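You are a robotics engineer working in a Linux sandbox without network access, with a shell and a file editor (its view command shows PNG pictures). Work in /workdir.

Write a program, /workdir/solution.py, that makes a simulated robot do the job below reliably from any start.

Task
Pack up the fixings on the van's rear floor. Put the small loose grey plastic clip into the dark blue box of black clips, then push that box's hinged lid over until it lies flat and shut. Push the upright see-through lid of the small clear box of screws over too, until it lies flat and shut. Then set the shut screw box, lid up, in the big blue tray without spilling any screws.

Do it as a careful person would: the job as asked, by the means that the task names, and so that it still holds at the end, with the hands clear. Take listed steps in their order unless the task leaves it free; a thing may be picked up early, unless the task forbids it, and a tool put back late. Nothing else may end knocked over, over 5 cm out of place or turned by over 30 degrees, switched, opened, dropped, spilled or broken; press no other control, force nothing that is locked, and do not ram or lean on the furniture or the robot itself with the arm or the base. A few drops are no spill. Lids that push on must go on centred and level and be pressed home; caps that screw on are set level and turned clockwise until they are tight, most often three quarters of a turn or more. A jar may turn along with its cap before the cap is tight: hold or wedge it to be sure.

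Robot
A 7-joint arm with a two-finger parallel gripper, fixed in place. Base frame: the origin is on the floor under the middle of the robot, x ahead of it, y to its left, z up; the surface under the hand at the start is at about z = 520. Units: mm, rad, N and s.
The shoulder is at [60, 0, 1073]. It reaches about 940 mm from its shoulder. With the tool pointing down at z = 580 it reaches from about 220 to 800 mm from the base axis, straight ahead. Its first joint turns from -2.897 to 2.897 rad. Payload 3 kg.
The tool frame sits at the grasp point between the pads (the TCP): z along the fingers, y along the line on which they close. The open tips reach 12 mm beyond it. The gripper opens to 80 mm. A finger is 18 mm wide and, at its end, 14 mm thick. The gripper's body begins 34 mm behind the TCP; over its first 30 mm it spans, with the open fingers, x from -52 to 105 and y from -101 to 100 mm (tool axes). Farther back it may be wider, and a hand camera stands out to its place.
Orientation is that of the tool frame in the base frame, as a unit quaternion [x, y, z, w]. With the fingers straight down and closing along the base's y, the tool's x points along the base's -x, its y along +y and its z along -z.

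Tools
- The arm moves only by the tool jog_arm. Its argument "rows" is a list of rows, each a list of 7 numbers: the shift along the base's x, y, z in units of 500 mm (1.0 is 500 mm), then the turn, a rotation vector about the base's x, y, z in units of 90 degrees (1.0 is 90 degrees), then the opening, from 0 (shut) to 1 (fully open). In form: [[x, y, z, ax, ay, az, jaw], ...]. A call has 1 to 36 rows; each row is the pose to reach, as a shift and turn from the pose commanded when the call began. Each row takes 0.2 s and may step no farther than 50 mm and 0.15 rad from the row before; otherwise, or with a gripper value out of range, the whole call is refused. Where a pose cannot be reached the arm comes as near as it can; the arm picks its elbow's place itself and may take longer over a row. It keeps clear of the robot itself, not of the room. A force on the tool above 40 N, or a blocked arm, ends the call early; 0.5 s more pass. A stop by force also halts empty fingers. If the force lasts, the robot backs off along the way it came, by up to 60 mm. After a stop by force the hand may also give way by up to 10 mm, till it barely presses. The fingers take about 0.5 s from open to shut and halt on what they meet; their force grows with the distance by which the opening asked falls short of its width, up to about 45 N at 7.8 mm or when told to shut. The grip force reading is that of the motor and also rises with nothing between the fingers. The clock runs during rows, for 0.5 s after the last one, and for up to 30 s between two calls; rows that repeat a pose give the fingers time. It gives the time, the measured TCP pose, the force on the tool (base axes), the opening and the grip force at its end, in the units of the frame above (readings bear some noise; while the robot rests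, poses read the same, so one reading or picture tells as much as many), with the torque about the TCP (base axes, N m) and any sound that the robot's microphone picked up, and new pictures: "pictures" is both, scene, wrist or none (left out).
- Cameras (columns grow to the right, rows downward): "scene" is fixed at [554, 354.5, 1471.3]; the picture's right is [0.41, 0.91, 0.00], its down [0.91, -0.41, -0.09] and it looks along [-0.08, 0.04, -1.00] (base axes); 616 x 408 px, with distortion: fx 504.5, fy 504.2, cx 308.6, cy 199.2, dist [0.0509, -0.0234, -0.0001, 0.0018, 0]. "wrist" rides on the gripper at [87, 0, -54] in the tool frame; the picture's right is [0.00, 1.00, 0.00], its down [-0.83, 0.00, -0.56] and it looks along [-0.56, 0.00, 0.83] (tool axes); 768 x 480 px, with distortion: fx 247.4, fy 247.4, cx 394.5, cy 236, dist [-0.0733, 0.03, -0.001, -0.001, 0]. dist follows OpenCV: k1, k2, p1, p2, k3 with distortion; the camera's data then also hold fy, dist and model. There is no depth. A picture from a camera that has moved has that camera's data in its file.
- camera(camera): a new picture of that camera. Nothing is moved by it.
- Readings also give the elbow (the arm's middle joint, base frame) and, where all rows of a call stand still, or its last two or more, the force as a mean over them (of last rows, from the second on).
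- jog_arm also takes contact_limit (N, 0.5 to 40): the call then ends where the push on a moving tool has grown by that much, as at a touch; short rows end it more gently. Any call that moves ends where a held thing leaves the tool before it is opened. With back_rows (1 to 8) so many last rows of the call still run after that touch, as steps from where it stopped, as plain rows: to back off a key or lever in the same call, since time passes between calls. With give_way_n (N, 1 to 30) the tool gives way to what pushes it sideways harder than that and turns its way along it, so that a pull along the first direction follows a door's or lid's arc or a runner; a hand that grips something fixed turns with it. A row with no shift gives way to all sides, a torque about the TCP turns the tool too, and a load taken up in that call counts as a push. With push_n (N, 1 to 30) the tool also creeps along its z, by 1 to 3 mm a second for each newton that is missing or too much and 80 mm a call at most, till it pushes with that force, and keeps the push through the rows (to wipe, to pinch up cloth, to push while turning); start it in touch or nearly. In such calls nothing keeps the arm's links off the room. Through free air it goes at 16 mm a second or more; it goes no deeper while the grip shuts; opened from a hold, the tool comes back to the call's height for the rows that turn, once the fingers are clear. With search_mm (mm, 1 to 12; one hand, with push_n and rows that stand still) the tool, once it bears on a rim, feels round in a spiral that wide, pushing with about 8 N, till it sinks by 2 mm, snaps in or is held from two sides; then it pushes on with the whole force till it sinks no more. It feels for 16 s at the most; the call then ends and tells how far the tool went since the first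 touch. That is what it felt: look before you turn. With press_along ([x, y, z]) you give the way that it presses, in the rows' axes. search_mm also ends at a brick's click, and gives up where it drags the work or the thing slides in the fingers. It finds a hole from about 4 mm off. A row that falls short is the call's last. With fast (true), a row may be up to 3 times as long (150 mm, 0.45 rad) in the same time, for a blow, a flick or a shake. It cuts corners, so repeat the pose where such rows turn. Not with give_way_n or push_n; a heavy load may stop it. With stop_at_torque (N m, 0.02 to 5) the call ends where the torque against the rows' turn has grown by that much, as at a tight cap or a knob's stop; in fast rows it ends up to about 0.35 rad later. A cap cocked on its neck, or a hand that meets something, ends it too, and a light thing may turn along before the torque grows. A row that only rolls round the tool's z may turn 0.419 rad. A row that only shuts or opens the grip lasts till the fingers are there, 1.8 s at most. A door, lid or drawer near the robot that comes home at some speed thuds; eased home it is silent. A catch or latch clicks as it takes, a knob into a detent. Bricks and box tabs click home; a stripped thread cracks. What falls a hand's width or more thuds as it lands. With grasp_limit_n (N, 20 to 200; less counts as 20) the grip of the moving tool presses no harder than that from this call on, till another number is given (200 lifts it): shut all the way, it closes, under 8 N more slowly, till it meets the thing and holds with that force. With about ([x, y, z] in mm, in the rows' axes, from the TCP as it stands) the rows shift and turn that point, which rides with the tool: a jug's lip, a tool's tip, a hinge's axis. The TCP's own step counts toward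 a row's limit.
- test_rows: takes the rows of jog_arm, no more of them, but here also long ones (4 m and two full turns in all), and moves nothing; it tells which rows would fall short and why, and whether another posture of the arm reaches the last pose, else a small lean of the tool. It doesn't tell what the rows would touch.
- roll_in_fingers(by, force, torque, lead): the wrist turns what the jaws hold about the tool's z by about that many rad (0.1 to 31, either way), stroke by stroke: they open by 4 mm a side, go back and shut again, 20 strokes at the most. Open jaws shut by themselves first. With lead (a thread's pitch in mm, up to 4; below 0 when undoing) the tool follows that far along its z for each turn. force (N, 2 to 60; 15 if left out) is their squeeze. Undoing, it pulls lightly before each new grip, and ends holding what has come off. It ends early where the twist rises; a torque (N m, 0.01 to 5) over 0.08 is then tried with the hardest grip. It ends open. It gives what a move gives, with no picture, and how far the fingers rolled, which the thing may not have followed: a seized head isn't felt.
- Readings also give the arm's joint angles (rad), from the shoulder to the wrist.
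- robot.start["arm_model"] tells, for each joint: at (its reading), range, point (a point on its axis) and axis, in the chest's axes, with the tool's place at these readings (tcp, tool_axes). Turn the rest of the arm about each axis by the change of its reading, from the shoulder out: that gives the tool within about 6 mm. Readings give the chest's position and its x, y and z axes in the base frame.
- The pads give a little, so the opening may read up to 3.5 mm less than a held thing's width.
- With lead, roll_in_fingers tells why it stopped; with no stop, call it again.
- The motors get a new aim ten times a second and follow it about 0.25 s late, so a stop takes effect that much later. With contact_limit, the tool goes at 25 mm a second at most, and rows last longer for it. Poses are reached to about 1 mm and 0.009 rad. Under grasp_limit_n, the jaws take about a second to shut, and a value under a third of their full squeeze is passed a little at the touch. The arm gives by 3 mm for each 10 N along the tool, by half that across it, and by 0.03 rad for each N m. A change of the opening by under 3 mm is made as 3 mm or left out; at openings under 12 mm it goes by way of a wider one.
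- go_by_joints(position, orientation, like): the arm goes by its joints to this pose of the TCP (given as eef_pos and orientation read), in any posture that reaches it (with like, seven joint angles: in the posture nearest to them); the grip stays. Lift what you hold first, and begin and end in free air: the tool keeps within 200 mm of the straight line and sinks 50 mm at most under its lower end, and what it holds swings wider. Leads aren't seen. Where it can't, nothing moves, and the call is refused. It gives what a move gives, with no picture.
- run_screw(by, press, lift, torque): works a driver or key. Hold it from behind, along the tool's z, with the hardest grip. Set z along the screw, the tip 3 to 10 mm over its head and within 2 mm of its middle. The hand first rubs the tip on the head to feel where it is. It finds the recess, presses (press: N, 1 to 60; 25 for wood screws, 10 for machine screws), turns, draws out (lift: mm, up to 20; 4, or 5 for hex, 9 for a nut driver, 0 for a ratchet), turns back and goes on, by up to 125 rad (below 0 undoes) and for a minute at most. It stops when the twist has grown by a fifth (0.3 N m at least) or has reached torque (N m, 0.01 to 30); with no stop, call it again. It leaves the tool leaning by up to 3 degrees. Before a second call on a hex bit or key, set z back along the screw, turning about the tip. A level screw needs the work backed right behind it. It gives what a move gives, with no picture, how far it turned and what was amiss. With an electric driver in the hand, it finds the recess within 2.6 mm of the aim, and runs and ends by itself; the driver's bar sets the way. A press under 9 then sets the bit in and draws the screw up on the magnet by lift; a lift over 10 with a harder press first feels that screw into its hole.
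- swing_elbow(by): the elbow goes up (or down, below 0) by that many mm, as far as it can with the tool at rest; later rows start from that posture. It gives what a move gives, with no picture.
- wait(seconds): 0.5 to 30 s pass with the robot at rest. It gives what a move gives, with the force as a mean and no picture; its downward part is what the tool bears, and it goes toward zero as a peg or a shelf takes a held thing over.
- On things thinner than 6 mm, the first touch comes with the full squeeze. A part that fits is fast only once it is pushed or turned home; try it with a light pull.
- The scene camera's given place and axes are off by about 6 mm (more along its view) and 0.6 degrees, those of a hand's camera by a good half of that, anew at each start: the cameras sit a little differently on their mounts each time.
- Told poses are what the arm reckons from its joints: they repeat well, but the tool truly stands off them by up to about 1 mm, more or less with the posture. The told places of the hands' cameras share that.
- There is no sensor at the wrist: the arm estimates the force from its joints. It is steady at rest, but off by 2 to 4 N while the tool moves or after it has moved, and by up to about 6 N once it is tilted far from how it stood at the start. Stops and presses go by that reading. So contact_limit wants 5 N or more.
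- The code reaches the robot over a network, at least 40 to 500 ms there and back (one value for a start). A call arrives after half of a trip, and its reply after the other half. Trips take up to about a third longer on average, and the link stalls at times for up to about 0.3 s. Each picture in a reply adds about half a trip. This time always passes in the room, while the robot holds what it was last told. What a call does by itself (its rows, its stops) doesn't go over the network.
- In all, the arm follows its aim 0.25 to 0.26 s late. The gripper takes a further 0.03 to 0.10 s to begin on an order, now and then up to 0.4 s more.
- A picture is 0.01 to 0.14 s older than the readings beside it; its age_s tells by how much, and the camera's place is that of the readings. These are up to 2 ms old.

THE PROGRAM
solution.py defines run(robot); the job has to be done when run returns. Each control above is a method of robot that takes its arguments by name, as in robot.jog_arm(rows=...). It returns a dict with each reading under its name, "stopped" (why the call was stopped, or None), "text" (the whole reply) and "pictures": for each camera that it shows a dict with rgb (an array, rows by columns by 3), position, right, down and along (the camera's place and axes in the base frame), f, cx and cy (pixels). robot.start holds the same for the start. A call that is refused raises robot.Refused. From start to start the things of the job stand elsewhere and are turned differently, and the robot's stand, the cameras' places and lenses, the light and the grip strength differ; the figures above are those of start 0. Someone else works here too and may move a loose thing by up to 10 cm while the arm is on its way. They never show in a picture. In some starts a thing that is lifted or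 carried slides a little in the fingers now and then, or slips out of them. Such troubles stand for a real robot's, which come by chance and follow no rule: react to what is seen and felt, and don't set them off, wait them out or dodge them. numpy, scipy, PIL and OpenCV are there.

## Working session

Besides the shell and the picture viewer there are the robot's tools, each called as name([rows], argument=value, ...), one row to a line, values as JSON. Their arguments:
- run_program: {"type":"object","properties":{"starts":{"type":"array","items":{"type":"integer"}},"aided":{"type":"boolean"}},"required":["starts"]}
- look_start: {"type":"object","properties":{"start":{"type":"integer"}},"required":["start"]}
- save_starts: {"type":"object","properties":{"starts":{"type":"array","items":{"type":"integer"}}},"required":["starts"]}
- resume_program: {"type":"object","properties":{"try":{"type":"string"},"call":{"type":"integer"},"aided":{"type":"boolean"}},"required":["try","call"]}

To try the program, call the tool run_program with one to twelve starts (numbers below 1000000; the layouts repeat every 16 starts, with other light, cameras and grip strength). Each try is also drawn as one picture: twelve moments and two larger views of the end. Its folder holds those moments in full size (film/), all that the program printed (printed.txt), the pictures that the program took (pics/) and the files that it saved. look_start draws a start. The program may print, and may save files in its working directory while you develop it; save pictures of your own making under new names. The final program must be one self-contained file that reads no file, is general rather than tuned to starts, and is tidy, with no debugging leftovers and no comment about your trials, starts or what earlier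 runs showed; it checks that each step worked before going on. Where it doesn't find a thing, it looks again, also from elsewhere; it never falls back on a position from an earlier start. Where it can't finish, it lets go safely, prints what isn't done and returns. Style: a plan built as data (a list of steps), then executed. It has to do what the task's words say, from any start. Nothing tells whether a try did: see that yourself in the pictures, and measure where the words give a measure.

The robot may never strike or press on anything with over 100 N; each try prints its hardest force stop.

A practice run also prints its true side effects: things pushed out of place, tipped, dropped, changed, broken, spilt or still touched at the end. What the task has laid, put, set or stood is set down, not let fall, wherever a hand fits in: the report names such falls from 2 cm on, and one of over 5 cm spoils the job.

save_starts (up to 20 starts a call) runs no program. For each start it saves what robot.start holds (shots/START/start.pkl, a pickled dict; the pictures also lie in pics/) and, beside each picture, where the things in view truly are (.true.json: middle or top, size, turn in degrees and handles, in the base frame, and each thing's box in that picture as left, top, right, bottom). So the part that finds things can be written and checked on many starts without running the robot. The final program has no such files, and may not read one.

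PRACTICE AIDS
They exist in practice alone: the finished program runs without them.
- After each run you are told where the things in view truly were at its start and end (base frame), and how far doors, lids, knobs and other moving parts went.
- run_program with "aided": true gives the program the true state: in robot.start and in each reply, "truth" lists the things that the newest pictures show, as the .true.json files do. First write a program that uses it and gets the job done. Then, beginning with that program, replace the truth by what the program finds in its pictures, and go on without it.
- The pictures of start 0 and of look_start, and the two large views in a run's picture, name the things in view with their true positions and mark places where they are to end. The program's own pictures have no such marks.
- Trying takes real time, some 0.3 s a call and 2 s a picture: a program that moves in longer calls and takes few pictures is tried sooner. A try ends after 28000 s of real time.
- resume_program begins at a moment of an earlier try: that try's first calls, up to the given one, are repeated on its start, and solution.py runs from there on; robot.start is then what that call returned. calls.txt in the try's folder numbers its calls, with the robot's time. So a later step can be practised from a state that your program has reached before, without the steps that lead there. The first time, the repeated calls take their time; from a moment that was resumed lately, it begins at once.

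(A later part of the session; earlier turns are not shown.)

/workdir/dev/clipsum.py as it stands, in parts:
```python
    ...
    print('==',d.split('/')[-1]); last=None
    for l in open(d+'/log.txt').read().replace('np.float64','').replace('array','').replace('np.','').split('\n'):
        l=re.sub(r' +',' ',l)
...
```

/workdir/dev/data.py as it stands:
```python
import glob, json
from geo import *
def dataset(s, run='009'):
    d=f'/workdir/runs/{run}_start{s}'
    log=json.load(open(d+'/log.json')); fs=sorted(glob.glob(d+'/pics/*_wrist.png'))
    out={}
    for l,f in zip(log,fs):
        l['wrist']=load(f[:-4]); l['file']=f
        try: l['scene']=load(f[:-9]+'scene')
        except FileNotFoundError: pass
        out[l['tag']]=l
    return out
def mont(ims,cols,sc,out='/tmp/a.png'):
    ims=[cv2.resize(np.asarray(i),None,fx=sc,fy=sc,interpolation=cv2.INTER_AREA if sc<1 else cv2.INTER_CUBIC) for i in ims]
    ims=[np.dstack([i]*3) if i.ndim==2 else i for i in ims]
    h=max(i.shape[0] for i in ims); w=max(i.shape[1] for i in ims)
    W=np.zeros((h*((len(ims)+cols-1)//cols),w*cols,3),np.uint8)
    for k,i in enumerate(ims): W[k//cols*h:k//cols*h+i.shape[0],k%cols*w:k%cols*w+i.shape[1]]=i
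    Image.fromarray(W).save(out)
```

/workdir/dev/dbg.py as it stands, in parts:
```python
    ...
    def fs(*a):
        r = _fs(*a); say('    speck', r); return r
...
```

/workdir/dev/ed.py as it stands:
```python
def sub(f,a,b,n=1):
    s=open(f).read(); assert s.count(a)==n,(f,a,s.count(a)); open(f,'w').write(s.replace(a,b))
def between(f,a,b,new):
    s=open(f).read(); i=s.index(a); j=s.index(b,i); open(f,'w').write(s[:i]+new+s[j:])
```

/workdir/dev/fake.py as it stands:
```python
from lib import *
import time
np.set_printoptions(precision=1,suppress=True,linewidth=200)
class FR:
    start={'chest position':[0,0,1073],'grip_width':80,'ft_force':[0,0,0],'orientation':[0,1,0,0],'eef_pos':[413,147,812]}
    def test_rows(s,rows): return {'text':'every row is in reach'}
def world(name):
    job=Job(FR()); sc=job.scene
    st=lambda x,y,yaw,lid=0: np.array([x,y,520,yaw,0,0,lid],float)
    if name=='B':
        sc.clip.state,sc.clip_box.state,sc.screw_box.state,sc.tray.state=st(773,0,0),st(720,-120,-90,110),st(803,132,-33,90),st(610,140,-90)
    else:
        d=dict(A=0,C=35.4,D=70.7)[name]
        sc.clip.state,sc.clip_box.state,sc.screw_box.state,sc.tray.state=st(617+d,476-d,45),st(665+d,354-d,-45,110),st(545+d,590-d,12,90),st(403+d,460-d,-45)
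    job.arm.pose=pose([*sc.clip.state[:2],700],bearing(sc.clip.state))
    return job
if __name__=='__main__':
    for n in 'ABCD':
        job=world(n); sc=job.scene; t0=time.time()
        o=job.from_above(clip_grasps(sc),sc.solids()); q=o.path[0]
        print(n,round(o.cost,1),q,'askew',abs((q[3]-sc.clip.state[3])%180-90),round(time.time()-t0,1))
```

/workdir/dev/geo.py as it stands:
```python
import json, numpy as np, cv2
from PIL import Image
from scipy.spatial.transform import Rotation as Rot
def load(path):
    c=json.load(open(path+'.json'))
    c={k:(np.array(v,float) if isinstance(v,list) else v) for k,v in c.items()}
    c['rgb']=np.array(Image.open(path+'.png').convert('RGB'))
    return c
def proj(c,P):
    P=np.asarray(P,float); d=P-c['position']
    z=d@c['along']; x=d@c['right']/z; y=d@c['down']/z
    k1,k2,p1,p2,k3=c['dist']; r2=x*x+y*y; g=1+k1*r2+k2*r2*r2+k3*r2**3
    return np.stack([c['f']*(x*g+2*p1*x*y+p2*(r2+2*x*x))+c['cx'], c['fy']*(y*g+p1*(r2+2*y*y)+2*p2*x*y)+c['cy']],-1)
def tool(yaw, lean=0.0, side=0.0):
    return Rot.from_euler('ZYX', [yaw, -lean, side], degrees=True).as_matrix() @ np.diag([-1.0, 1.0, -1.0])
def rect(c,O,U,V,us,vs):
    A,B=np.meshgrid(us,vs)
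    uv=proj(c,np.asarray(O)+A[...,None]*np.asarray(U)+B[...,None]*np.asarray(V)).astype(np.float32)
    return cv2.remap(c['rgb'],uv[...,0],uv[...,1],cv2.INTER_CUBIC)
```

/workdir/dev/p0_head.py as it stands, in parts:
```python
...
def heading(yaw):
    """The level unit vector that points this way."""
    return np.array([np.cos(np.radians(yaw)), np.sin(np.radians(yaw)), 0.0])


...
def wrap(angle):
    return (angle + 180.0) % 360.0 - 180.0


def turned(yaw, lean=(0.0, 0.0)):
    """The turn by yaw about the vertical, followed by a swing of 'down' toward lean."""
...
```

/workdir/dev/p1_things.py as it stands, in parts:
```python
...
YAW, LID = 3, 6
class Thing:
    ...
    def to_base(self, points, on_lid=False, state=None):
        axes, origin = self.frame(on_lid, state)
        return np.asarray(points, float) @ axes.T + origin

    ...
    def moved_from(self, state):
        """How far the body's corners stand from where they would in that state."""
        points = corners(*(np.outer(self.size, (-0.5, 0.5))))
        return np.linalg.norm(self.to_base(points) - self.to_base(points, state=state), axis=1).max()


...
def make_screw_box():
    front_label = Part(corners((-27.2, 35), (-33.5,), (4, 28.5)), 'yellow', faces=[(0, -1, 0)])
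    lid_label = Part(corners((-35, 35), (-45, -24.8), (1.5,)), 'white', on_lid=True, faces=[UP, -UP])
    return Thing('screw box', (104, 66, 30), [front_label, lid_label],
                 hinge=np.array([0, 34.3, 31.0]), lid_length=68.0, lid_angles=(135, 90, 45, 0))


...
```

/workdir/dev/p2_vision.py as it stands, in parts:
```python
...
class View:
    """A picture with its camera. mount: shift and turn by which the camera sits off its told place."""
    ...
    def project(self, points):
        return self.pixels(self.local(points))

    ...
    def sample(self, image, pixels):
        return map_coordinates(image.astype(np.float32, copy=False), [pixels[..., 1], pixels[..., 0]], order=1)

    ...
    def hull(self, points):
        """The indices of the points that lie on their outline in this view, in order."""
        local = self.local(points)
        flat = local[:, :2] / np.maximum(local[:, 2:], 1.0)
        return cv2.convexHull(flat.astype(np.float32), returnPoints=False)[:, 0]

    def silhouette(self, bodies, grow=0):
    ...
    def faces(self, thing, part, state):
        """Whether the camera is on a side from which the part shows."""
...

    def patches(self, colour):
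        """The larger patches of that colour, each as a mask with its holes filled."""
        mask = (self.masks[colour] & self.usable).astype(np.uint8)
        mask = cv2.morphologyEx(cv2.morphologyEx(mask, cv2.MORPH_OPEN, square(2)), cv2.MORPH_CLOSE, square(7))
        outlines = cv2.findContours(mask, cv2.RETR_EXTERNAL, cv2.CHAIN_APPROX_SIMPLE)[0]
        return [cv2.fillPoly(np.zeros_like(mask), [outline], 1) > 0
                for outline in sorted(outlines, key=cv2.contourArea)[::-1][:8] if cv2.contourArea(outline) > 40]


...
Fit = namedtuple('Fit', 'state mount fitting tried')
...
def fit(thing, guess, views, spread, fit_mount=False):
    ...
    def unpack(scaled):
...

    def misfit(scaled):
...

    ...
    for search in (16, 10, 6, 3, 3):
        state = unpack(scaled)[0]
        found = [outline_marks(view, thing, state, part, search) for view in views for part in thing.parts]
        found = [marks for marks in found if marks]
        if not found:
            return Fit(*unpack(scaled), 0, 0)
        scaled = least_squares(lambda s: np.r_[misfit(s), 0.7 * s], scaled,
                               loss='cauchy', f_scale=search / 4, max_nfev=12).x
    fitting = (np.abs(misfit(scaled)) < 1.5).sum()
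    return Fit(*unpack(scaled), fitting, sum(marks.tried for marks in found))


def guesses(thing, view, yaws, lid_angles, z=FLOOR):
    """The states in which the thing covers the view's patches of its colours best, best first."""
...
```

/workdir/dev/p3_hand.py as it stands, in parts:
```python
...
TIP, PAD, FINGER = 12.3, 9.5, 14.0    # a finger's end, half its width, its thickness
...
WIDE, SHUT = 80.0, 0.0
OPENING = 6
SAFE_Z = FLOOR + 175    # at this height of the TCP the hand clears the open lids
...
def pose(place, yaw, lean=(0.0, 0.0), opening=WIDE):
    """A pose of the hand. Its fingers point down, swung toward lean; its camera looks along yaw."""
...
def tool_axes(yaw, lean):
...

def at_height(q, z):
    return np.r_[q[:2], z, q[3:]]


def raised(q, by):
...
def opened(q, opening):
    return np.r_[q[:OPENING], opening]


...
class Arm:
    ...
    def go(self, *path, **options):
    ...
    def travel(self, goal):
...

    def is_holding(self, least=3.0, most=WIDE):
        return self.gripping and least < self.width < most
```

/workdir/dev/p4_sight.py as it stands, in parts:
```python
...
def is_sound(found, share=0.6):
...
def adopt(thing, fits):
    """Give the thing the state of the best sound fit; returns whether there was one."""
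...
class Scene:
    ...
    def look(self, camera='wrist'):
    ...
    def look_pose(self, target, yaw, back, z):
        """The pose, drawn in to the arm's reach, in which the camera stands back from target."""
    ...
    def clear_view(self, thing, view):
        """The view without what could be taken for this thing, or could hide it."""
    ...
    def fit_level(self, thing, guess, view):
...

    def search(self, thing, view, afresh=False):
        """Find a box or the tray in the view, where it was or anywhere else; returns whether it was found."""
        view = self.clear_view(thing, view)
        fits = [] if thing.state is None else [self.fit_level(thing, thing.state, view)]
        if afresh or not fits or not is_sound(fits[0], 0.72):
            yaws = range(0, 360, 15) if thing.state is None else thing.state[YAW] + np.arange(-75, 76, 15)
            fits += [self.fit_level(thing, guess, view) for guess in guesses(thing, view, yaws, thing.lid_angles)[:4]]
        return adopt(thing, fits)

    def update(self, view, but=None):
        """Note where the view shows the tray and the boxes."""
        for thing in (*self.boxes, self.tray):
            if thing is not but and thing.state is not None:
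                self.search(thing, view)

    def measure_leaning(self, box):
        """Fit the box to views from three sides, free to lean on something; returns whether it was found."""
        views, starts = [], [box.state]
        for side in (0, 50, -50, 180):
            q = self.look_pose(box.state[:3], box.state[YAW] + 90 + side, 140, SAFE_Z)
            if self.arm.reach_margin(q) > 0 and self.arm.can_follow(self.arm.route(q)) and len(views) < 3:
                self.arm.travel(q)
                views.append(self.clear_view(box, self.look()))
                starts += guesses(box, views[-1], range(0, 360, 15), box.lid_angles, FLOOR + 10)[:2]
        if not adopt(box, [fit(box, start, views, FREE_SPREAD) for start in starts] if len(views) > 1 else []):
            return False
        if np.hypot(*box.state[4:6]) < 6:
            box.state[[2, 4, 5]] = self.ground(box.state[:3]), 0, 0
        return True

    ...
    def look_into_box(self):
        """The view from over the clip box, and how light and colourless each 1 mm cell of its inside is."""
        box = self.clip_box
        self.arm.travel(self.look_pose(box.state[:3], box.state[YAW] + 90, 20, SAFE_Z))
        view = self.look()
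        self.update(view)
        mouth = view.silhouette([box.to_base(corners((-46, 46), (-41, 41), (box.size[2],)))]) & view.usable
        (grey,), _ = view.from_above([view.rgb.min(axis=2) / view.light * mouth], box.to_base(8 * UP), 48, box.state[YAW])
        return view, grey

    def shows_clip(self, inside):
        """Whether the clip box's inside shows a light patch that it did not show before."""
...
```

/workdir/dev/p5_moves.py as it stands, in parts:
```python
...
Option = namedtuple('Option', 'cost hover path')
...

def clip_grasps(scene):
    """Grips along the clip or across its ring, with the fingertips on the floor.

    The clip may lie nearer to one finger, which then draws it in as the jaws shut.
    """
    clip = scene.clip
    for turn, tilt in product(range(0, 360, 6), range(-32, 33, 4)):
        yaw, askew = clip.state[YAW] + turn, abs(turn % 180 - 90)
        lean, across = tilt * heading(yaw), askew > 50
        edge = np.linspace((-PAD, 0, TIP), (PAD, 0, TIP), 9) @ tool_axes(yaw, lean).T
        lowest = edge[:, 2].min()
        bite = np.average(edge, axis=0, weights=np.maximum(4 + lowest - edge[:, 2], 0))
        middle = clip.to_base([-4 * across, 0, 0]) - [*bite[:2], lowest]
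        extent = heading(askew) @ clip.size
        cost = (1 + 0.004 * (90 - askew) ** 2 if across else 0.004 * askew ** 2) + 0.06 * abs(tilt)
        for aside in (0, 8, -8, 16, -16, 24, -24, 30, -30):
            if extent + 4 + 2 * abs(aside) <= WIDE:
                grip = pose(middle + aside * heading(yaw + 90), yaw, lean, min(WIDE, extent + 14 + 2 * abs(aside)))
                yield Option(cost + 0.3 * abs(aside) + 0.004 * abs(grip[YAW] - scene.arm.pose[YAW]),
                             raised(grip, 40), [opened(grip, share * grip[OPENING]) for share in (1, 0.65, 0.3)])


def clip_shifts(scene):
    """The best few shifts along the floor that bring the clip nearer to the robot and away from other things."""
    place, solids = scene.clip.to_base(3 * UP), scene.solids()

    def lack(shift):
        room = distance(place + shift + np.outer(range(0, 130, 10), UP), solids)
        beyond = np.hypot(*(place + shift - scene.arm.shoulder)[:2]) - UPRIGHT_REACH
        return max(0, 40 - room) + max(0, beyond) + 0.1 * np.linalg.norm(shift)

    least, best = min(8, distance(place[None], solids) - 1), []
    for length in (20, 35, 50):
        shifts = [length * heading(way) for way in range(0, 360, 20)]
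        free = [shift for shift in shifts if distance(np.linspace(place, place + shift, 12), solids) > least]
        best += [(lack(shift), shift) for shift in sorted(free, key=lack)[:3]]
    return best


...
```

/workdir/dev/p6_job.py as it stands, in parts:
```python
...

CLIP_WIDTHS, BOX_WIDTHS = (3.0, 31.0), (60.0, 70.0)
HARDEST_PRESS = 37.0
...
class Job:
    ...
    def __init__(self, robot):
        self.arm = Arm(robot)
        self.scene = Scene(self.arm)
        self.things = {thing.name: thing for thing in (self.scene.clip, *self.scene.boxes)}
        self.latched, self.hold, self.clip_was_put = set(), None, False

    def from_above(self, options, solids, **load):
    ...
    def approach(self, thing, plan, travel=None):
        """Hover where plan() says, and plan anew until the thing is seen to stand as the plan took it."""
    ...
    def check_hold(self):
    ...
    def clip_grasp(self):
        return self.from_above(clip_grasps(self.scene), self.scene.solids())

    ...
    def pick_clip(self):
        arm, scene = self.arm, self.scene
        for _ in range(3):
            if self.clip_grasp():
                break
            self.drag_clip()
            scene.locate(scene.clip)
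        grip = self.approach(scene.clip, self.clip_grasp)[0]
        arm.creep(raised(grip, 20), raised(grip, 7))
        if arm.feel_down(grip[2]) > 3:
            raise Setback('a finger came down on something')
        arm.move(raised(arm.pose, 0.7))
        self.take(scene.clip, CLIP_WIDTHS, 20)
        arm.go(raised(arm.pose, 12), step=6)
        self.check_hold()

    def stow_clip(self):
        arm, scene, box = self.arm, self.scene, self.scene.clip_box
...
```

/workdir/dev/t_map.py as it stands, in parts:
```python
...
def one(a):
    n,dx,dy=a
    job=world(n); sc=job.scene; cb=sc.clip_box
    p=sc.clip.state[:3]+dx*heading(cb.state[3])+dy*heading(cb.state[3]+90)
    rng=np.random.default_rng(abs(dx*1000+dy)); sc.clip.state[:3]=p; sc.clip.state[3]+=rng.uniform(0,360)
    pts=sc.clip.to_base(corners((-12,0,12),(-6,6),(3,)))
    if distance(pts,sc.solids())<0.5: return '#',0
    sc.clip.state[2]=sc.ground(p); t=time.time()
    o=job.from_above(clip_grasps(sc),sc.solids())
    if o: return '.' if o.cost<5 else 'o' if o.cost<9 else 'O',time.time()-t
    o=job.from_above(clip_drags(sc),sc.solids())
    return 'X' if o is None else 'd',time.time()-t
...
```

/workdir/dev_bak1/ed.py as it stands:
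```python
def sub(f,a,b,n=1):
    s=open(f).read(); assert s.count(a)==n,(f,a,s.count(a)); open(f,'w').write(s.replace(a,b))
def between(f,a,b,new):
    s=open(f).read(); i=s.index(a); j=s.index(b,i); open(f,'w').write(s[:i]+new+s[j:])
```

View /tmp/a.png

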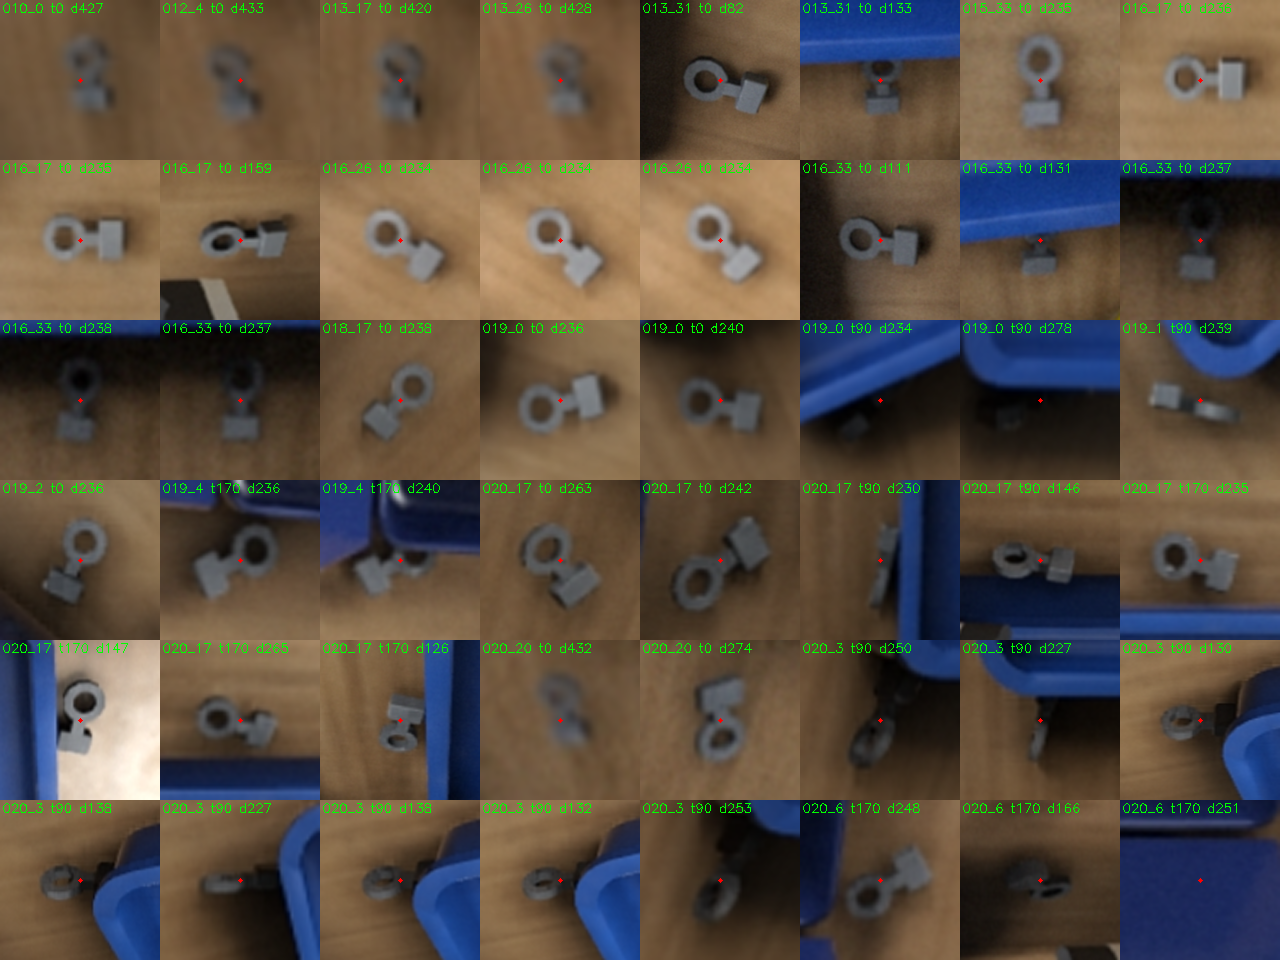

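```bash
cd /workdir/dev; rm -f /tmp/a.png; for s in 3 17; do grep -n -B3 "shows_clip (np.True" ../runs/020_start$s/log.txt | cut -c1-140; done; ls ../runs/020_start3/pics | head -40 | tr '\n' ' '
```

```text
158-    search ('clip box', True, array([665.7, 354.1, 520. , 315.3,   0. ,   0. , 109.8])) (0.0s)
159-    search ('screw box', True, array([544.7, 589.8, 520. ,  12.2,   0. ,   0. ,  89.2])) (0.0s)
160-    search ('tray', True, array([401.8, 459.6, 520. , 135.3,   0. ,   0. ,   0. ])) (0.0s)
161:    shows_clip (np.True_, [2.2799999713897705, 1.9900000095367432, 1.8200000524520874, 1.6299999952316284]) (0.0s)
177-    search ('clip box', True, array([ 722. , -120.2,  520. ,  269.8,    0. ,    0. ,  109.7])) (0.4s)
178-    search ('screw box', True, array([805.4, 131.3, 520. , 326.6,   0. ,   0. ,  88.9])) (0.0s)
179-    search ('tray', True, array([612.6, 141.9, 520. ,  89.9,   0. ,   0. ,   0. ])) (0.0s)
180:    shows_clip (np.True_, [1.9299999475479126, 1.649999976158142, 1.5700000524520874, 1.5099999904632568]) (0.0s)
000_scene.json 000_scene.png 000_wrist.json 000_wrist.png 001_scene.json 001_scene.png 005_wrist.json 005_wrist.png 008_wrist.json 008_wrist.png 009_wrist.json 009_wrist.png 012_wrist.json 012_wrist.png 015_wrist.json 015_wrist.png 021_wrist.json 021_wrist.png 039_wrist.json 039_wrist.png 042_wrist.json 042_wrist.png 048_wrist.json 048_wrist.png 052_wrist.json 052_wrist.png 056_wrist.json 056_wrist.png 060_wrist.json 060_wrist.png 064_wrist.json 064_wrist.png 074_wrist.json 074_wrist.png 078_wrist.json 078_wrist.png 082_wrist.json 082_wrist.png 091_wrist.json 091_wrist.png 
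```

```bash
cd /workdir/dev; rm -f /tmp/a.png; cat > t_tmp.py <<'E'
from data import *
import re
ims=[]
for s in (3,17):
    d=f'/workdir/runs/020_start{s}'
    L=open(d+'/log.txt').read().split('\n'); fs=sorted(glob.glob(d+'/pics/*_wrist.png'))[1:]
    k=-1; idx=[]
    for l in L:
        if "camera {'camera': 'wrist'}" in l: k+=1
        if 'shows_clip' in l: idx.append((k,'True' in l))
    j=[i for i,(k,t) in enumerate(idx) if t][0]
    for k in (2,idx[j][0],idx[j+1][0]):
        c=load(fs[k][:-4]); print(fs[k],c['position']); ims.append(c['rgb'][0:200,290:500])
mont(ims,3,2)
E
python t_tmp.py
```

```text
/workdir/runs/020_start3/pics/009_wrist.png [345.3 399.1 843.7]
/workdir/runs/020_start3/pics/108_wrist.png [665.7 340.5 748.9]
/workdir/runs/020_start3/pics/110_wrist.png [653.  339.8 749.4]
/workdir/runs/020_start17/pics/010_wrist.png [530.2 120.1 844. ]
/workdir/runs/020_start17/pics/125_wrist.png [ 726.3 -143.9  749.5]
/workdir/runs/020_start17/pics/127_wrist.png [ 703.7 -119.5  748.4]
```

View /tmp/a.png

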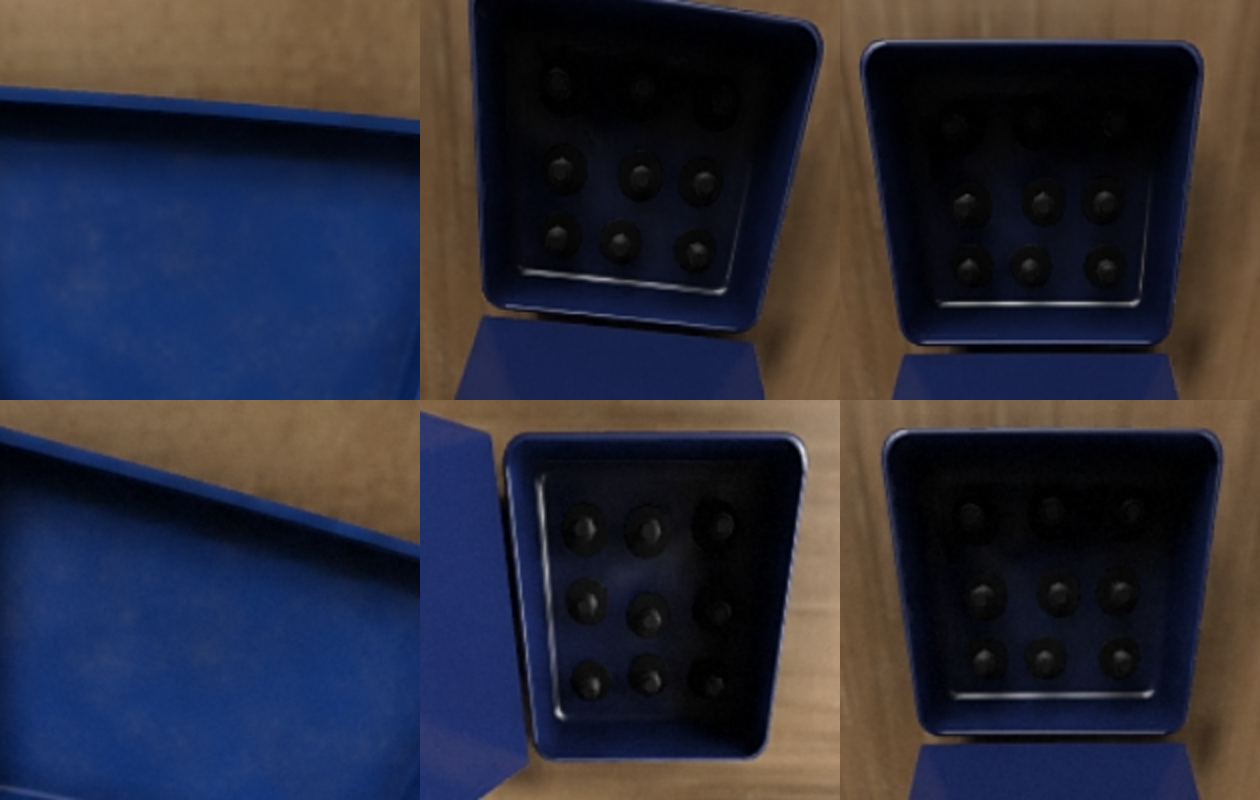

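```bash
cd /workdir/dev; sed -n 150,192p ../runs/020_start17/log.txt | sed 's/np.float64//g; s/array//g; s/  */ /g' | cut -c1-230; grep -n "^ *\(8[0-5]\)\b" ../runs/020_start3/calls.txt | cut -c1-300
```

```text
 86 t139 jog8 [668.4 23.5 700.6] F [-1.2 -0.2 -1.1] w 80.0 
 87 camera {'camera': 'wrist'}
 search ('clip box', True, ([ 721.8, -120.8, 520. , 270.5, 0. , 0. , 111.9])) (0.0s)
 search ('screw box', True, ([805.2, 131.7, 520. , 327.1, 0. , 0. , 89.1])) (0.0s)
 search ('tray', True, ([612.3, 141.5, 520. , 89.9, 0. , 0. , 0. ])) (0.0s)
 spot_clip (True, ([662.3, -21.7, 520. , 159. , 0. , 0. , 0. ])) (0.6s)
 choose clip_grasps ((8.2), ([668.1, -7.2, 534. , 177. , 12. , -0.6, 67.3]), (4.9), (105.8)) (3.2s)
 choose clip_grasps ((8.2), ([668.1, -7.2, 534. , 177. , 12. , -0.6, 67.3]), (4.9), (105.8)) (3.1s)
 90 t151 jog17 [668.9 -7. 573.2] F [ 0.2 -1.2 -0.5] w 66.9 
 91 camera {'camera': 'wrist'}
 speck None
 spot_clip (False, ([662.3, -21.7, 520. , 159. , 0. , 0. , 0. ])) (0.6s)
 spot ('clip', False, ([662.3, -21.7, 520. , 159. , 0. , 0. , 0. ])) (0.6s)
 93 t154 jog7 [625.4 -20.3 700.4] F [-0.4 0.3 -1.1] w 80.0 
 94 camera {'camera': 'wrist'}
 search ('clip box', True, ([ 725.5, -125.1, 520. , 359.4, 0. , 0. , -4.3])) (0.3s)
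 search ('screw box', False, ([805.2, 131.7, 520. , 327.1, 0. , 0. , 89.1])) (0.2s)
 search ('tray', True, ([611.5, 139.6, 520. , 89.9, 0. , 0. , 0. ])) (0.0s)
 spot_clip (True, ([661.3, -22.7, 520. , 165. , 0. , 0. , 0. ])) (0.6s)
 95 t157 jog7 [667.9 -7.1 574.1] F [ 0.8 -0.1 -0.7] w 67.9 
 96 t160 jog10 {'contact': 12} [666.9 -8.1 541.2] F [ 0.3 -1.3 1.3] w 67.9 
 97 t161 jog14 {'contact': 5} [667.3 -8. 538.5] F [-0.9 -1.5 1.5] w 67.9 stopped in row 6: TOUCH 
 98 t163 jog11 {'contact': 5} [667.2 -7.7 538.5] F [ 0. -1.3 0.8] w 67.9 stopped in row 4: TOUCH 
## Setback at "put the clip into the clip box": a finger came down on something
 99 t166 jog11 [666.7 -8.5 694.9] F [ 0.5 0.2 -0.5] w 67.9 
 100 t169 jog14 [726.3 -57.6 695.6] F [-0.8 -0.8 -1.6] w 79.8 
 101 camera {'camera': 'wrist'}
 search ('clip box', True, ([ 722. , -120.2, 520. , 269.8, 0. , 0. , 109.7])) (0.4s)
 search ('screw box', True, ([805.4, 131.3, 520. , 326.6, 0. , 0. , 88.9])) (0.0s)
 search ('tray', True, ([612.6, 141.9, 520. , 89.9, 0. , 0. , 0. ])) (0.0s)
 shows_clip (np.True_, [1.9299999475479126, 1.649999976158142, 1.5700000524520874, 1.5099999904632568]) (0.0s)
 102 t173 jog14 [ 789.5 -120.2 694.1] F [-1.6 0.1 0.5] w 79.8 
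 103 camera {'camera': 'wrist'}
 search ('clip box', True, ([ 722.3, -120.1, 520. , 269.9, 0. , 0. , 110. ])) (0.0s)
 search ('screw box', True, ([805.3, 131.9, 520. , 327. , 0. , 0. , 89.9])) (0.0s)
 search ('tray', True, ([612.6, 141.9, 520. , 90. , 0. , 0. , 0. ])) (0.0s)
 shows_clip (np.False_, [0.8999999761581421, 0.8799999952316284, 0.8700000047683716, 0.8600000143051147]) (0.0s)
 speck (([668.8, -23.7, 523. ]), (91.93209061225333))
 spot_clip (True, ([668.8, -23.7, 520. , 91.9, 0. , 0. , 0. ])) (1.4s)
## Setback at "put the clip into the clip box": the check failed
 104 t175 jog1 [ 789.8 -120.3 695.4] F [-1.5 -0.5 -0.8] w 79.8 
 105 camera {'camera': 'wrist'}
 search ('clip box', True, ([ 722.1, -120.2, 520. , 269.9, 0. , 0. , 110. ])) (0.0s)
80:80 179.5 s jog_arm
81:81 181.2 s jog_arm
82:82 184.2 s jog_arm
83:83 187.7 s jog_arm
84:84 188.1 s camera
85:85 189.8 s jog_arm
```

```bash
cd /workdir/dev; for s in 3 17 6 20; do echo == $s; grep -h "search (.*True" ../runs/020_start$s/log.txt | sed 's/np.float64//g; s/array//g; s/  */ /g' | python -c "
import sys,re,numpy as np
D={}
for l in sys.stdin:
    n=l.split(\"'\")[1]; v=np.array(eval(re.search(r'\[.*\]',l).group(0))); D.setdefault(n,[]).append(v)
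for n,v in D.items():
    v=np.array(v); m=np.median(v,0); d=v-m; d[:,3]=(d[:,3]+180)%360-180
    bad=(np.hypot(d[:,0],d[:,1])>3)|(abs(d[:,3])>2.5)|(abs(d[:,6])>5)
    print(n,len(v),m[[0,1,3,6]],'off:',d[bad][:,[0,1,3,6]].round(0).tolist())
"; done
```

```text
== 3
clip box 31 [666.  354.2 315.4 110. ] off: [[8.0, 1.0, 5.0, -3.0], [11.0, 2.0, 6.0, -4.0]]
screw box 31 [544.8 590.2  12.4  89.8] off: []
tray 30 [403.3 459.2 135.3   0. ] off: []
== 17
clip box 27 [ 722.3 -120.3  269.9  109.9] off: [[3.0, -5.0, 90.0, -114.0]]
screw box 26 [805.3 131.8 327.   90.1] off: []
tray 26 [612.75 141.6   90.     0.  ] off: []
== 6
clip box 25 [699.5 320.7 314.5 109.9] off: []
screw box 18 [580.7  558.95  11.6   91.05] off: [[-1.0, -3.0, -1.0, -0.0]]
tray 17 [436.8 429.6 134.7   0. ] off: []
== 20
clip box 7 [734.9 283.9 314.7 110.1] off: []
screw box 7 [616.6 520.9  11.8  89.3] off: []
tray 6 [472.6  392.55 134.7    0.  ] off: []
```

```bash
cd /workdir/runs; grep -h "grasp_l" 01[2-9]*/log.txt 020*/log.txt | sed 's/.* w //' | cut -c1-60 | sort -n | uniq -c | tr '\n' ';'; echo; grep -h " w [0-3]\.[0-9]" 013*/log.txt | sed 's/.* w //' | cut -c1-4 | sort -n | uniq -c | tr '\n' ';'
```

```text
      1 0.0  ;      1 11.1  ;      1 12.4  ;      6 12.5  ;      2 12.6  ;      1 13.0  ;      1 23.5  ;      1 24.3  ;      6 24.6  ;      2 24.7  ;      1 24.8  ;      3 24.9  ;      2 25.1  ;      1 25.2  ;      1 25.3  ;      5 25.5  ;      1 25.6  ;      1 25.7  ;      1 65.9  ;      4 66.0  ;      3 66.1  ;      3 66.2  ;
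    157 0.0 ;
```

```bash
cd /workdir/dev; cat > t_upd.py <<'E'
from clipdata import *
import pickle
S=pickle.load(open('/tmp/S.pkl','rb'))
out=[]
for f,cam,mount,us,cb,sb,tr,p,t in S[::1]:
    v=View(cam,mount); v.usable=us
    if v.place[2]<700 or not mount.any(): continue
    job=world('A'); sc=job.scene; sc.clip_box.state,sc.screw_box.state,sc.tray.state=cb.copy(),sb.copy(),tr.copy()
    for th in (sc.clip_box,sc.screw_box,sc.tray):
        st=th.state.copy(); cv=sc.clear_view(th,v)
        pts=np.vstack([th.to_base(q.points,q.on_lid) for q in th.parts])
        share=cv.sample(cv.usable,cv.project(pts)).mean()
        fo=sc.fit_level(th,st,cv)
        ok=sc.search(th,v); err=th.moved_from(st); dl=th.state[6]-st[6]
        out.append((th.name,share,fo.fitting,fo.tried,ok,err,dl,f))
        th.state=st
pickle.dump(out,open('/tmp/U.pkl','wb'))
for n in ('clip box','screw box','tray'):
    o=[x for x in out if x[0]==n]
    for lo,hi in ((0,.2),(.2,.4),(.4,.6),(.6,.8),(.8,.95),(.95,1.1)):
        q=[x for x in o if lo<=x[1]<hi]; k=[x for x in q if x[4]]
        print(n,lo,len(q),'found',len(k),'err max',round(max([x[5] for x in k],default=0),1),'>6:',[(round(x[5]),round(x[6]),x[2],x[3]) for x in k if x[5]>6][:6])
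E
time python t_upd.py
```

```text
clip box 0 0 found 0 err max 0 >6: []
clip box 0.2 3 found 3 err max 18.1 >6: [(15, -3, np.int64(38), 51), (18, -3, np.int64(38), 47)]
clip box 0.4 12 found 12 err max 100.8 >6: [(101, -114, np.int64(43), 60)]
clip box 0.6 13 found 13 err max 3.8 >6: []
clip box 0.8 24 found 24 err max 3.3 >6: []
clip box 0.95 154 found 149 err max 4.8 >6: []
screw box 0 22 found 4 err max 560.5 >6: [(555, -48, 0, 0), (555, -48, 0, 0), (561, -48, 0, 0), (560, -48, 0, 0)]
screw box 0.2 11 found 6 err max 2.5 >6: []
screw box 0.4 0 found 0 err max 0 >6: []
screw box 0.6 48 found 48 err max 5.3 >6: []
screw box 0.8 40 found 40 err max 5.2 >6: []
screw box 0.95 85 found 85 err max 4.1 >6: []
tray 0 2 found 1 err max 4.5 >6: []
tray 0.2 126 found 106 err max 7.0 >6: [(6, 0, np.int64(48), 55), (7, 0, np.int64(47), 54), (6, 0, np.int64(46), 53), (7, 0, np.int64(46), 53), (6, 0, np.int64(46), 53), (6, 0, np.int64(46), 53)]
tray 0.4 45 found 45 err max 6.1 >6: [(6, 0, np.int64(118), 152)]
tray 0.6 6 found 6 err max 7.1 >6: [(7, 0, np.int64(145), 154)]
tray 0.8 1 found 1 err max 1.8 >6: []
tray 0.95 26 found 26 err max 3.1 >6: []
real	1m1.356s
user	1m0.372s
sys	0m0.682s
```

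```bash
cd /workdir/dev; rm -f /tmp/a.png; cat > t_tmp.py <<'E'
from clipdata import *
import pickle
S={s[0]:s for s in pickle.load(open('/tmp/S.pkl','rb'))}
U=[u for u in pickle.load(open('/tmp/U.pkl','rb')) if u[0]=='screw box' and u[5]>100]
ims=[]
for u in U[::2]:
    f,cam,mount,us,cb,sb,tr,p,t=S[u[-1]]; v=View(cam,mount); v.usable=us
    job=world('A'); sc=job.scene; sc.clip_box.state,sc.screw_box.state,sc.tray.state=cb.copy(),sb.copy(),tr.copy()
    th=sc.screw_box; sc.search(th,v); fo=sc.fit_level(th,th.state,v); print(f,th.state,fo.fitting,fo.tried)
    im=cam['rgb'].copy()
    for q in th.parts: cv2.polylines(im,[v.project(th.to_base(q.points,q.on_lid))[v.hull(th.to_base(q.points,q.on_lid))].astype(np.int32)],True,(255,0,255),1)
    ims.append(im)
mont(ims,2,1)
E
python t_tmp.py
```

```text
/workdir/runs/017_start17/pics/122_wrist.png [ 457.3 -257.8  520.    -1.     0.     0.    42.1] 38 42
/workdir/runs/017_start17/pics/129_wrist.png [ 448.8 -257.6  520.    -0.8    0.     0.    42.4] 0 0
```

View /tmp/a.png

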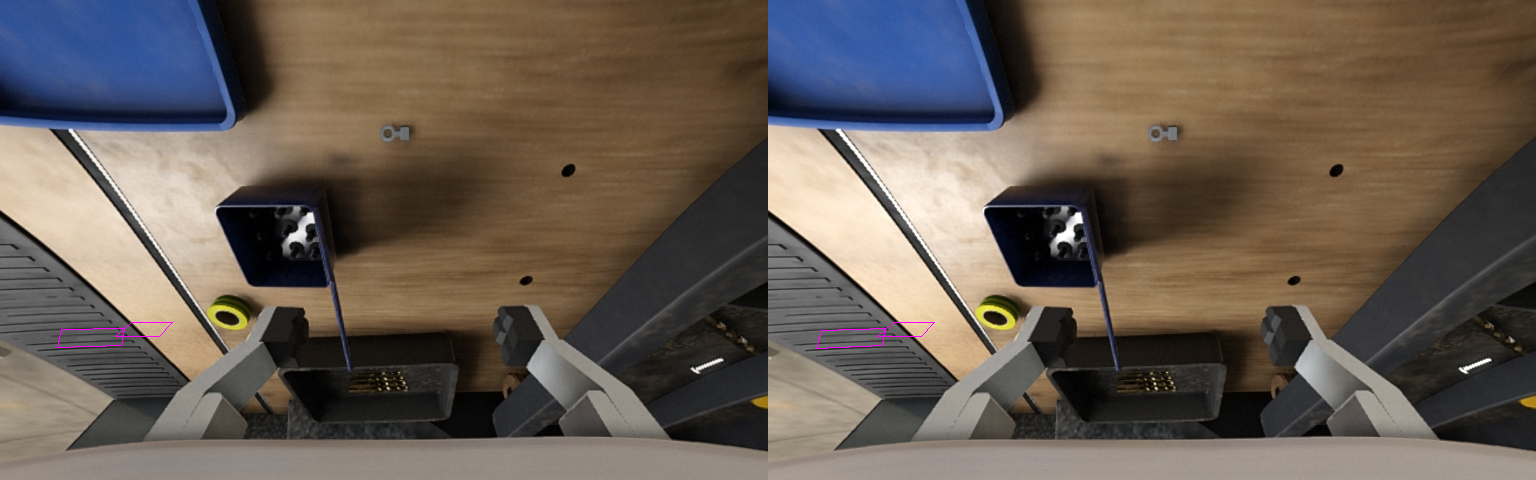

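```bash
cd /workdir/dev; cat > t_cov.py <<'E'
from clipdata import *
import pickle
def coverage(view,thing,state):
    shapes=[(view.silhouette([thing.to_base(p.points,p.on_lid,state)])&view.usable,view.masks[p.colour]) for p in thing.parts if view.faces(thing,p,state)]
    return [round(np.count_nonzero(s&m)/(np.count_nonzero(s)+1),2) for s,m in shapes], sum(np.count_nonzero(s&m) for s,m in shapes)/(sum(np.count_nonzero(s) for s,m in shapes)+1)
# all logged true fits of the screw box in full runs
R=[]
for run in sorted(glob.glob('/workdir/runs/01[2-5]_*')+glob.glob('/workdir/runs/020_*')):
    try: L=open(run+'/log.txt').read().replace('array','').split('\n')
    except FileNotFoundError: continue
    fs=sorted(glob.glob(run+'/pics/*_wrist.png'))[1:]; k=-1; mount=np.zeros(6); w=80
    for l in L:
        m=re.search(r'find_tray .*\((\[.*?\])\)\)',l)
        if m: mount=np.array(eval(m.group(1)))
        if ' jog' in l: w=float(re.search(r' w (\S+)',l).group(1))
        if "camera {'camera': 'wrist'}" in l: k+=1
        m=re.search(r"(search|spot|see|find\w*) \('screw box', True, \((\[.*?\])\)",l)
        if m:
            th=make_screw_box(); st=np.array(eval(m.group(2))); v=View(load(fs[k][:-4]),mount,w)
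            R.append((coverage(v,th,st),m.group(1),fs[k][14:],st[6]))
R.sort(key=lambda r:r[0][1]); print(len(R))
for r in R[:14]: print(r)
print(np.percentile([r[0][1] for r in R],[5,10,25,50]))
E
python t_cov.py
```

```text
95
(([np.float64(0.75)], np.float64(0.7462082912032356)), 'spot', '015_start33/pics/096_wrist.png', np.float64(90.7))
(([np.float64(0.9), np.float64(0.74)], np.float64(0.8011695906432749)), 'search', '020_start6/pics/009_wrist.png', np.float64(91.0))
(([np.float64(0.9), np.float64(0.77)], np.float64(0.8173258003766478)), 'search', '020_start20/pics/010_wrist.png', np.float64(91.1))
(([np.float64(0.89), np.float64(0.83)], np.float64(0.8543689320388349)), 'search', '020_start3/pics/009_wrist.png', np.float64(90.8))
(([np.float64(0.92), np.float64(0.84)], np.float64(0.8735440931780366)), 'search', '020_start17/pics/010_wrist.png', np.float64(90.9))
(([np.float64(0.92), np.float64(0.89)], np.float64(0.9048442906574394)), 'search', '015_start33/pics/009_wrist.png', np.float64(91.0))
(([np.float64(0.7), np.float64(1.0)], np.float64(0.9186234817813765)), 'search', '015_start33/pics/143_wrist.png', np.float64(3.8))
(([np.float64(0.95)], np.float64(0.947026588187538)), 'spot', '015_start33/pics/129_wrist.png', np.float64(4.1))
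(([np.float64(0.91), np.float64(1.0)], np.float64(0.952)), 'search', '020_start17/pics/125_wrist.png', np.float64(88.9))
(([np.float64(0.97), np.float64(0.93)], np.float64(0.9625292740046838)), 'search', '020_start17/pics/107_wrist.png', np.float64(89.1))
(([np.float64(0.87), np.float64(1.0)], np.float64(0.9634946677604594)), 'search', '015_start33/pics/118_wrist.png', np.float64(3.2))
(([np.float64(0.96), np.float64(0.98)], np.float64(0.9714811407543699)), 'search', '020_start17/pics/133_wrist.png', np.float64(90.3))
(([np.float64(0.95), np.float64(1.0)], np.float64(0.972819216182048)), 'search', '015_start33/pics/122_wrist.png', np.float64(2.2))
(([np.float64(0.94), np.float64(1.0)], np.float64(0.9745762711864406)), 'search', '020_start17/pics/218_wrist.png', np.float64(90.1))
[0.9 1.  1.  1. ]
```

```bash
cd /workdir/dev; cp -r /workdir/dev /workdir/dev_bak2; cat > e1.py <<'E'
from ed import *
sub('p2_vision.py','''    def patches(self, colour):''','''    def share_shown(self, thing):
        """How many of the corners of the thing's parts are in the picture (0 to 1)."""
        points = np.vstack([thing.to_base(part.points, part.on_lid) for part in thing.parts])
        return self.sample(self.usable, self.project(points)).mean()

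    def share_coloured(self, thing, state):
        """How much of the thing's parts has their colour in the picture (0 to 1)."""
        pixels = [self.masks[part.colour][self.silhouette([thing.to_base(part.points, part.on_lid, state)]) & self.usable]
                  for part in thing.parts if self.faces(thing, part, state)]
        return sum(map(np.count_nonzero, pixels)) / (sum(map(len, pixels)) + 1)

    def patches(self, colour):''')
E
python e1.py; cat > t_tmp.py <<'E'
from clipdata import *
import pickle
S=pickle.load(open('/tmp/S.pkl','rb')); R={}
for f,cam,mount,us,cb,sb,tr,p,t in S:
    v=View(cam,mount); v.usable=us
    job=world('A'); sc=job.scene; sc.clip_box.state,sc.screw_box.state,sc.tray.state=cb.copy(),sb.copy(),tr.copy()
    for th in (sc.clip_box,sc.screw_box,sc.tray):
        cv=sc.clear_view(th,v)
        if cv.share_shown(th)>.3: R.setdefault(th.name,[]).append((round(cv.share_coloured(th,th.state),2),round(cv.share_shown(th),2),f[14:],round(v.place[2])))
for n,r in R.items():
    r.sort(); print(n,len(r),np.percentile([x[0] for x in r],[5,25,50])); print(*r[:4],sep='\n')
E
python t_tmp.py | sed 's/np.float..//g'
```

```text
tray 141 [0.9 1.  1. ]
((0.78), (0.33), '020_start17/pics/073_wrist.png', 649)
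((0.9), (0.61), '015_start33/pics/063_wrist.png', 737)
((0.91), (0.49), '020_start17/pics/097_wrist.png', 631)
((0.91), (0.58), '013_start26/pics/050_wrist.png', 734)
clip box 307 [0.3 0.7 0.7]
((0.01), (0.8), '018_start17/pics/115_wrist.png', 662)
((0.02), (0.37), '016_start33/pics/016_wrist.png', 627)
((0.03), (0.32), '015_start33/pics/016_wrist.png', 627)
((0.05), (0.31), '013_start17/pics/017_wrist.png', 626)
screw box 227 [0.7 0.9 0.9]
((0.0), (0.38), '013_start26/pics/005_wrist.png', 844)
((0.0), (0.38), '015_start33/pics/037_wrist.png', 615)
((0.0), (0.38), '016_start26/pics/005_wrist.png', 844)
((0.2), (0.5), '013_start30/pics/005_wrist.png', 844)
```

```bash
cd /workdir/dev; cat > e2.py <<'E'
from ed import *
between('p2_vision.py','    def share_coloured','    def patches(self','''    def shows_labels(self, thing, state):
        """Whether the picture has the colours of the thing's labels where that state puts them."""
        hits = [self.masks[part.colour][self.silhouette([thing.to_base(part.points, part.on_lid, state)]) & self.usable]
                for part in thing.parts if part.faces and self.faces(thing, part, state)]
        return sum(map(np.count_nonzero, hits)) >= 0.3 * sum(map(len, hits))

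''')
sub('p2_vision.py','''    fitting = (np.abs(misfit(scaled)) < 1.5).sum()
    return Fit(*unpack(scaled), fitting, sum(marks.tried for marks in found))''','''    state, mount = unpack(scaled)
    fitting = (np.abs(misfit(scaled)) < 1.5).sum() * any(view.shows_labels(thing, state) for view in views)
    return Fit(state, mount, fitting, sum(marks.tried for marks in found))''')
between('p4_sight.py','    def search(self','    def measure_leaning','''    def search(self, thing, view, afresh=False):
        """Find a box or the tray in the view, where it was or anywhere else; returns whether it was found."""
        view = self.clear_view(thing, view)
        fits = [] if thing.state is None else [self.fit_level(thing, thing.state, view)]
        if afresh or not fits or not is_sound(fits[0], 0.72):
            yaws = range(0, 360, 15) if thing.state is None else thing.state[YAW] + np.arange(-75, 76, 15)
            lids = thing.lid_angles if afresh or thing.state is None else [thing.state[LID]]
            fits += [self.fit_level(thing, guess, view) for guess in guesses(thing, view, yaws, lids)[:4]]
        return adopt(thing, fits)

    def update(self, view, but=None):
        """Note where the view shows the tray and the boxes, if it shows enough of them."""
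        for thing, least in ((self.clip_box, 0.7), (self.screw_box, 0.7), (self.tray, 0.2)):
            if thing is not but and thing.state is not None and view.share_shown(thing) > least:
                self.search(thing, view)

''')
between('p4_sight.py','''        box = self.clip_box
        self.arm.travel(self.look_pose(box.state[:3], box.state[YAW] + 90, 20''','        mouth = view.silhouette([box','''        box = self.clip_box
        for _ in range(3):
            before = box.state.copy()
            self.arm.travel(self.look_pose(box.state[:3], box.state[YAW] + 90, 20, SAFE_Z))
            view = self.look()
            self.update(view)
            if box.moved_from(before) < 5:
                break
''')
between('p5_moves.py','def clip_grasps','def clip_shifts','''def clip_grasps(scene, missed_yaws):
    """Grips along the clip or across its ring, with the fingertips on the floor, unlike those that missed.

    The clip may lie nearer to one finger, which then draws it in, or nearer to one edge of the pads.
    """
    clip = scene.clip
    offsets = [(0, 0, 22)] + [(0, aside, 14) for aside in (0, 8, -8, 16, -16, 24, -24, 30, -30)]
    offsets += [(ahead, 0, 14) for ahead in (4, -4, 8, -8)]
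    for turn, tilt in product(range(0, 360, 6), range(-32, 33, 4)):
        yaw, askew = clip.state[YAW] + turn, abs(turn % 180 - 90)
        lean, across = tilt * heading(yaw), askew > 50
        edge = np.linspace((-PAD, 0, TIP), (PAD, 0, TIP), 9) @ tool_axes(yaw, lean).T
        lowest = edge[:, 2].min()
        bite = np.average(edge, axis=0, weights=np.maximum(4 + lowest - edge[:, 2], 0))
        middle = pose(clip.to_base([-4 * across, 0, 0]) - [*bite[:2], lowest], yaw, lean)
        extent = heading(askew) @ clip.size
        cost = (1 + 0.004 * (90 - askew) ** 2 if across else 0.004 * askew ** 2) + 0.06 * abs(tilt)
        cost += 0.004 * abs(middle[YAW] - scene.arm.pose[YAW])
        cost += 3 * sum(abs(wrap(2 * (yaw - missed))) < 50 for missed in missed_yaws)
        for ahead, aside, spare in offsets:
            if extent + 4 + 2 * abs(aside) <= WIDE and (abs(tilt) <= 12 or not ahead):
                grip = opened(middle, min(WIDE, extent + spare + 2 * abs(aside)))
                grip[:3] += turned(yaw) @ [ahead, aside, 0]
                shutting = [opened(grip, share * grip[OPENING]) for share in (1, 0.67, 0.33, 0)]
                yield Option(cost + 0.5 * abs(ahead) + 0.3 * abs(aside) - 0.05 * spare, raised(grip, 40), shutting)


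''')
sub('p6_job.py','''        self.latched, self.hold, self.clip_was_put = set(), None, False
''','''        self.latched, self.hold = set(), None
        self.missed_yaws, self.clip_was_put = [], False
''')
sub('p6_job.py','clip_grasps(self.scene)','clip_grasps(self.scene, self.missed_yaws)')
sub('p6_job.py','''        grip = self.approach(scene.clip, self.clip_grasp)[0]
''','''        grip = self.approach(scene.clip, self.clip_grasp)[0]
        self.missed_yaws.append(grip[YAW])
''')
sub('p6_job.py','''        arm.go(raised(arm.pose, 12), step=6)
        self.check_hold()
''','''        arm.go(raised(arm.pose, 12), step=6)
        self.check_hold()
        self.missed_yaws.clear()
''')
sub('p6_job.py','CLIP_WIDTHS, BOX_WIDTHS = (3.0, 31.0)','CLIP_WIDTHS, BOX_WIDTHS = (0.8, 31.0)')
sub('p3_hand.py','def is_holding(self, least=3.0','def is_holding(self, least=0.8')
sub('p3_hand.py','''def at_height(q, z):
    return np.r_[q[:2], z, q[3:]]
''','''def at_height(q, z):
    return np.array([*q[:2], z, *q[3:]])
''')
sub('p3_hand.py','''    return np.r_[q[:OPENING], opening]''','''    return np.array([*q[:OPENING], opening])''')
sub('fake.py','clip_grasps(sc)','clip_grasps(sc,[])')
E
python e2.py; python fake.py; cat t_map.py
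```

```text
A 1.8 [618.6 475.2 534.4 -27.   14.3  -7.3  43.1] askew 18.000000000000014 0.8
B -0.7 [773.    0.  532.3 -90.   -0.   -0.   48. ] askew 0.0 0.4
C 3.4 [653.6 440.3 534.  -15.   11.6  -3.1  51.5] askew 30.0 1.5
D 3.6 [687.7 405.3 535.5 159.   29.9 -11.5  51.4] askew 23.99999999999997 2.0
from fake import *
import sys
from multiprocessing import Pool
def one(a):
    n,dx,dy=a
    job=world(n); sc=job.scene; cb=sc.clip_box
    p=sc.clip.state[:3]+dx*heading(cb.state[3])+dy*heading(cb.state[3]+90)
    rng=np.random.default_rng(abs(dx*1000+dy)); sc.clip.state[:3]=p; sc.clip.state[3]+=rng.uniform(0,360)
    pts=sc.clip.to_base(corners((-12,0,12),(-6,6),(3,)))
    if distance(pts,sc.solids())<0.5: return '#',0
    sc.clip.state[2]=sc.ground(p); t=time.time()
    o=job.from_above(clip_grasps(sc),sc.solids())
    if o: return '.' if o.cost<5 else 'o' if o.cost<9 else 'O',time.time()-t
    o=job.from_above(clip_drags(sc),sc.solids())
    return 'X' if o is None else 'd',time.time()-t
if __name__=='__main__':
    xs=range(-100,101,14); ys=range(100,-61,-15)
    with Pool(2) as P:
        R={n:np.array(P.map(one,[(n,x,y) for y in ys for x in xs])).reshape(len(ys),-1,2) for n in 'ABD'}
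    for i,y in enumerate(ys): print(f'{y:5d}','   '.join(' '.join(R[n][i,:,0]) for n in R))
    print(max(R[n][...,1].astype(float).max() for n in R))
```

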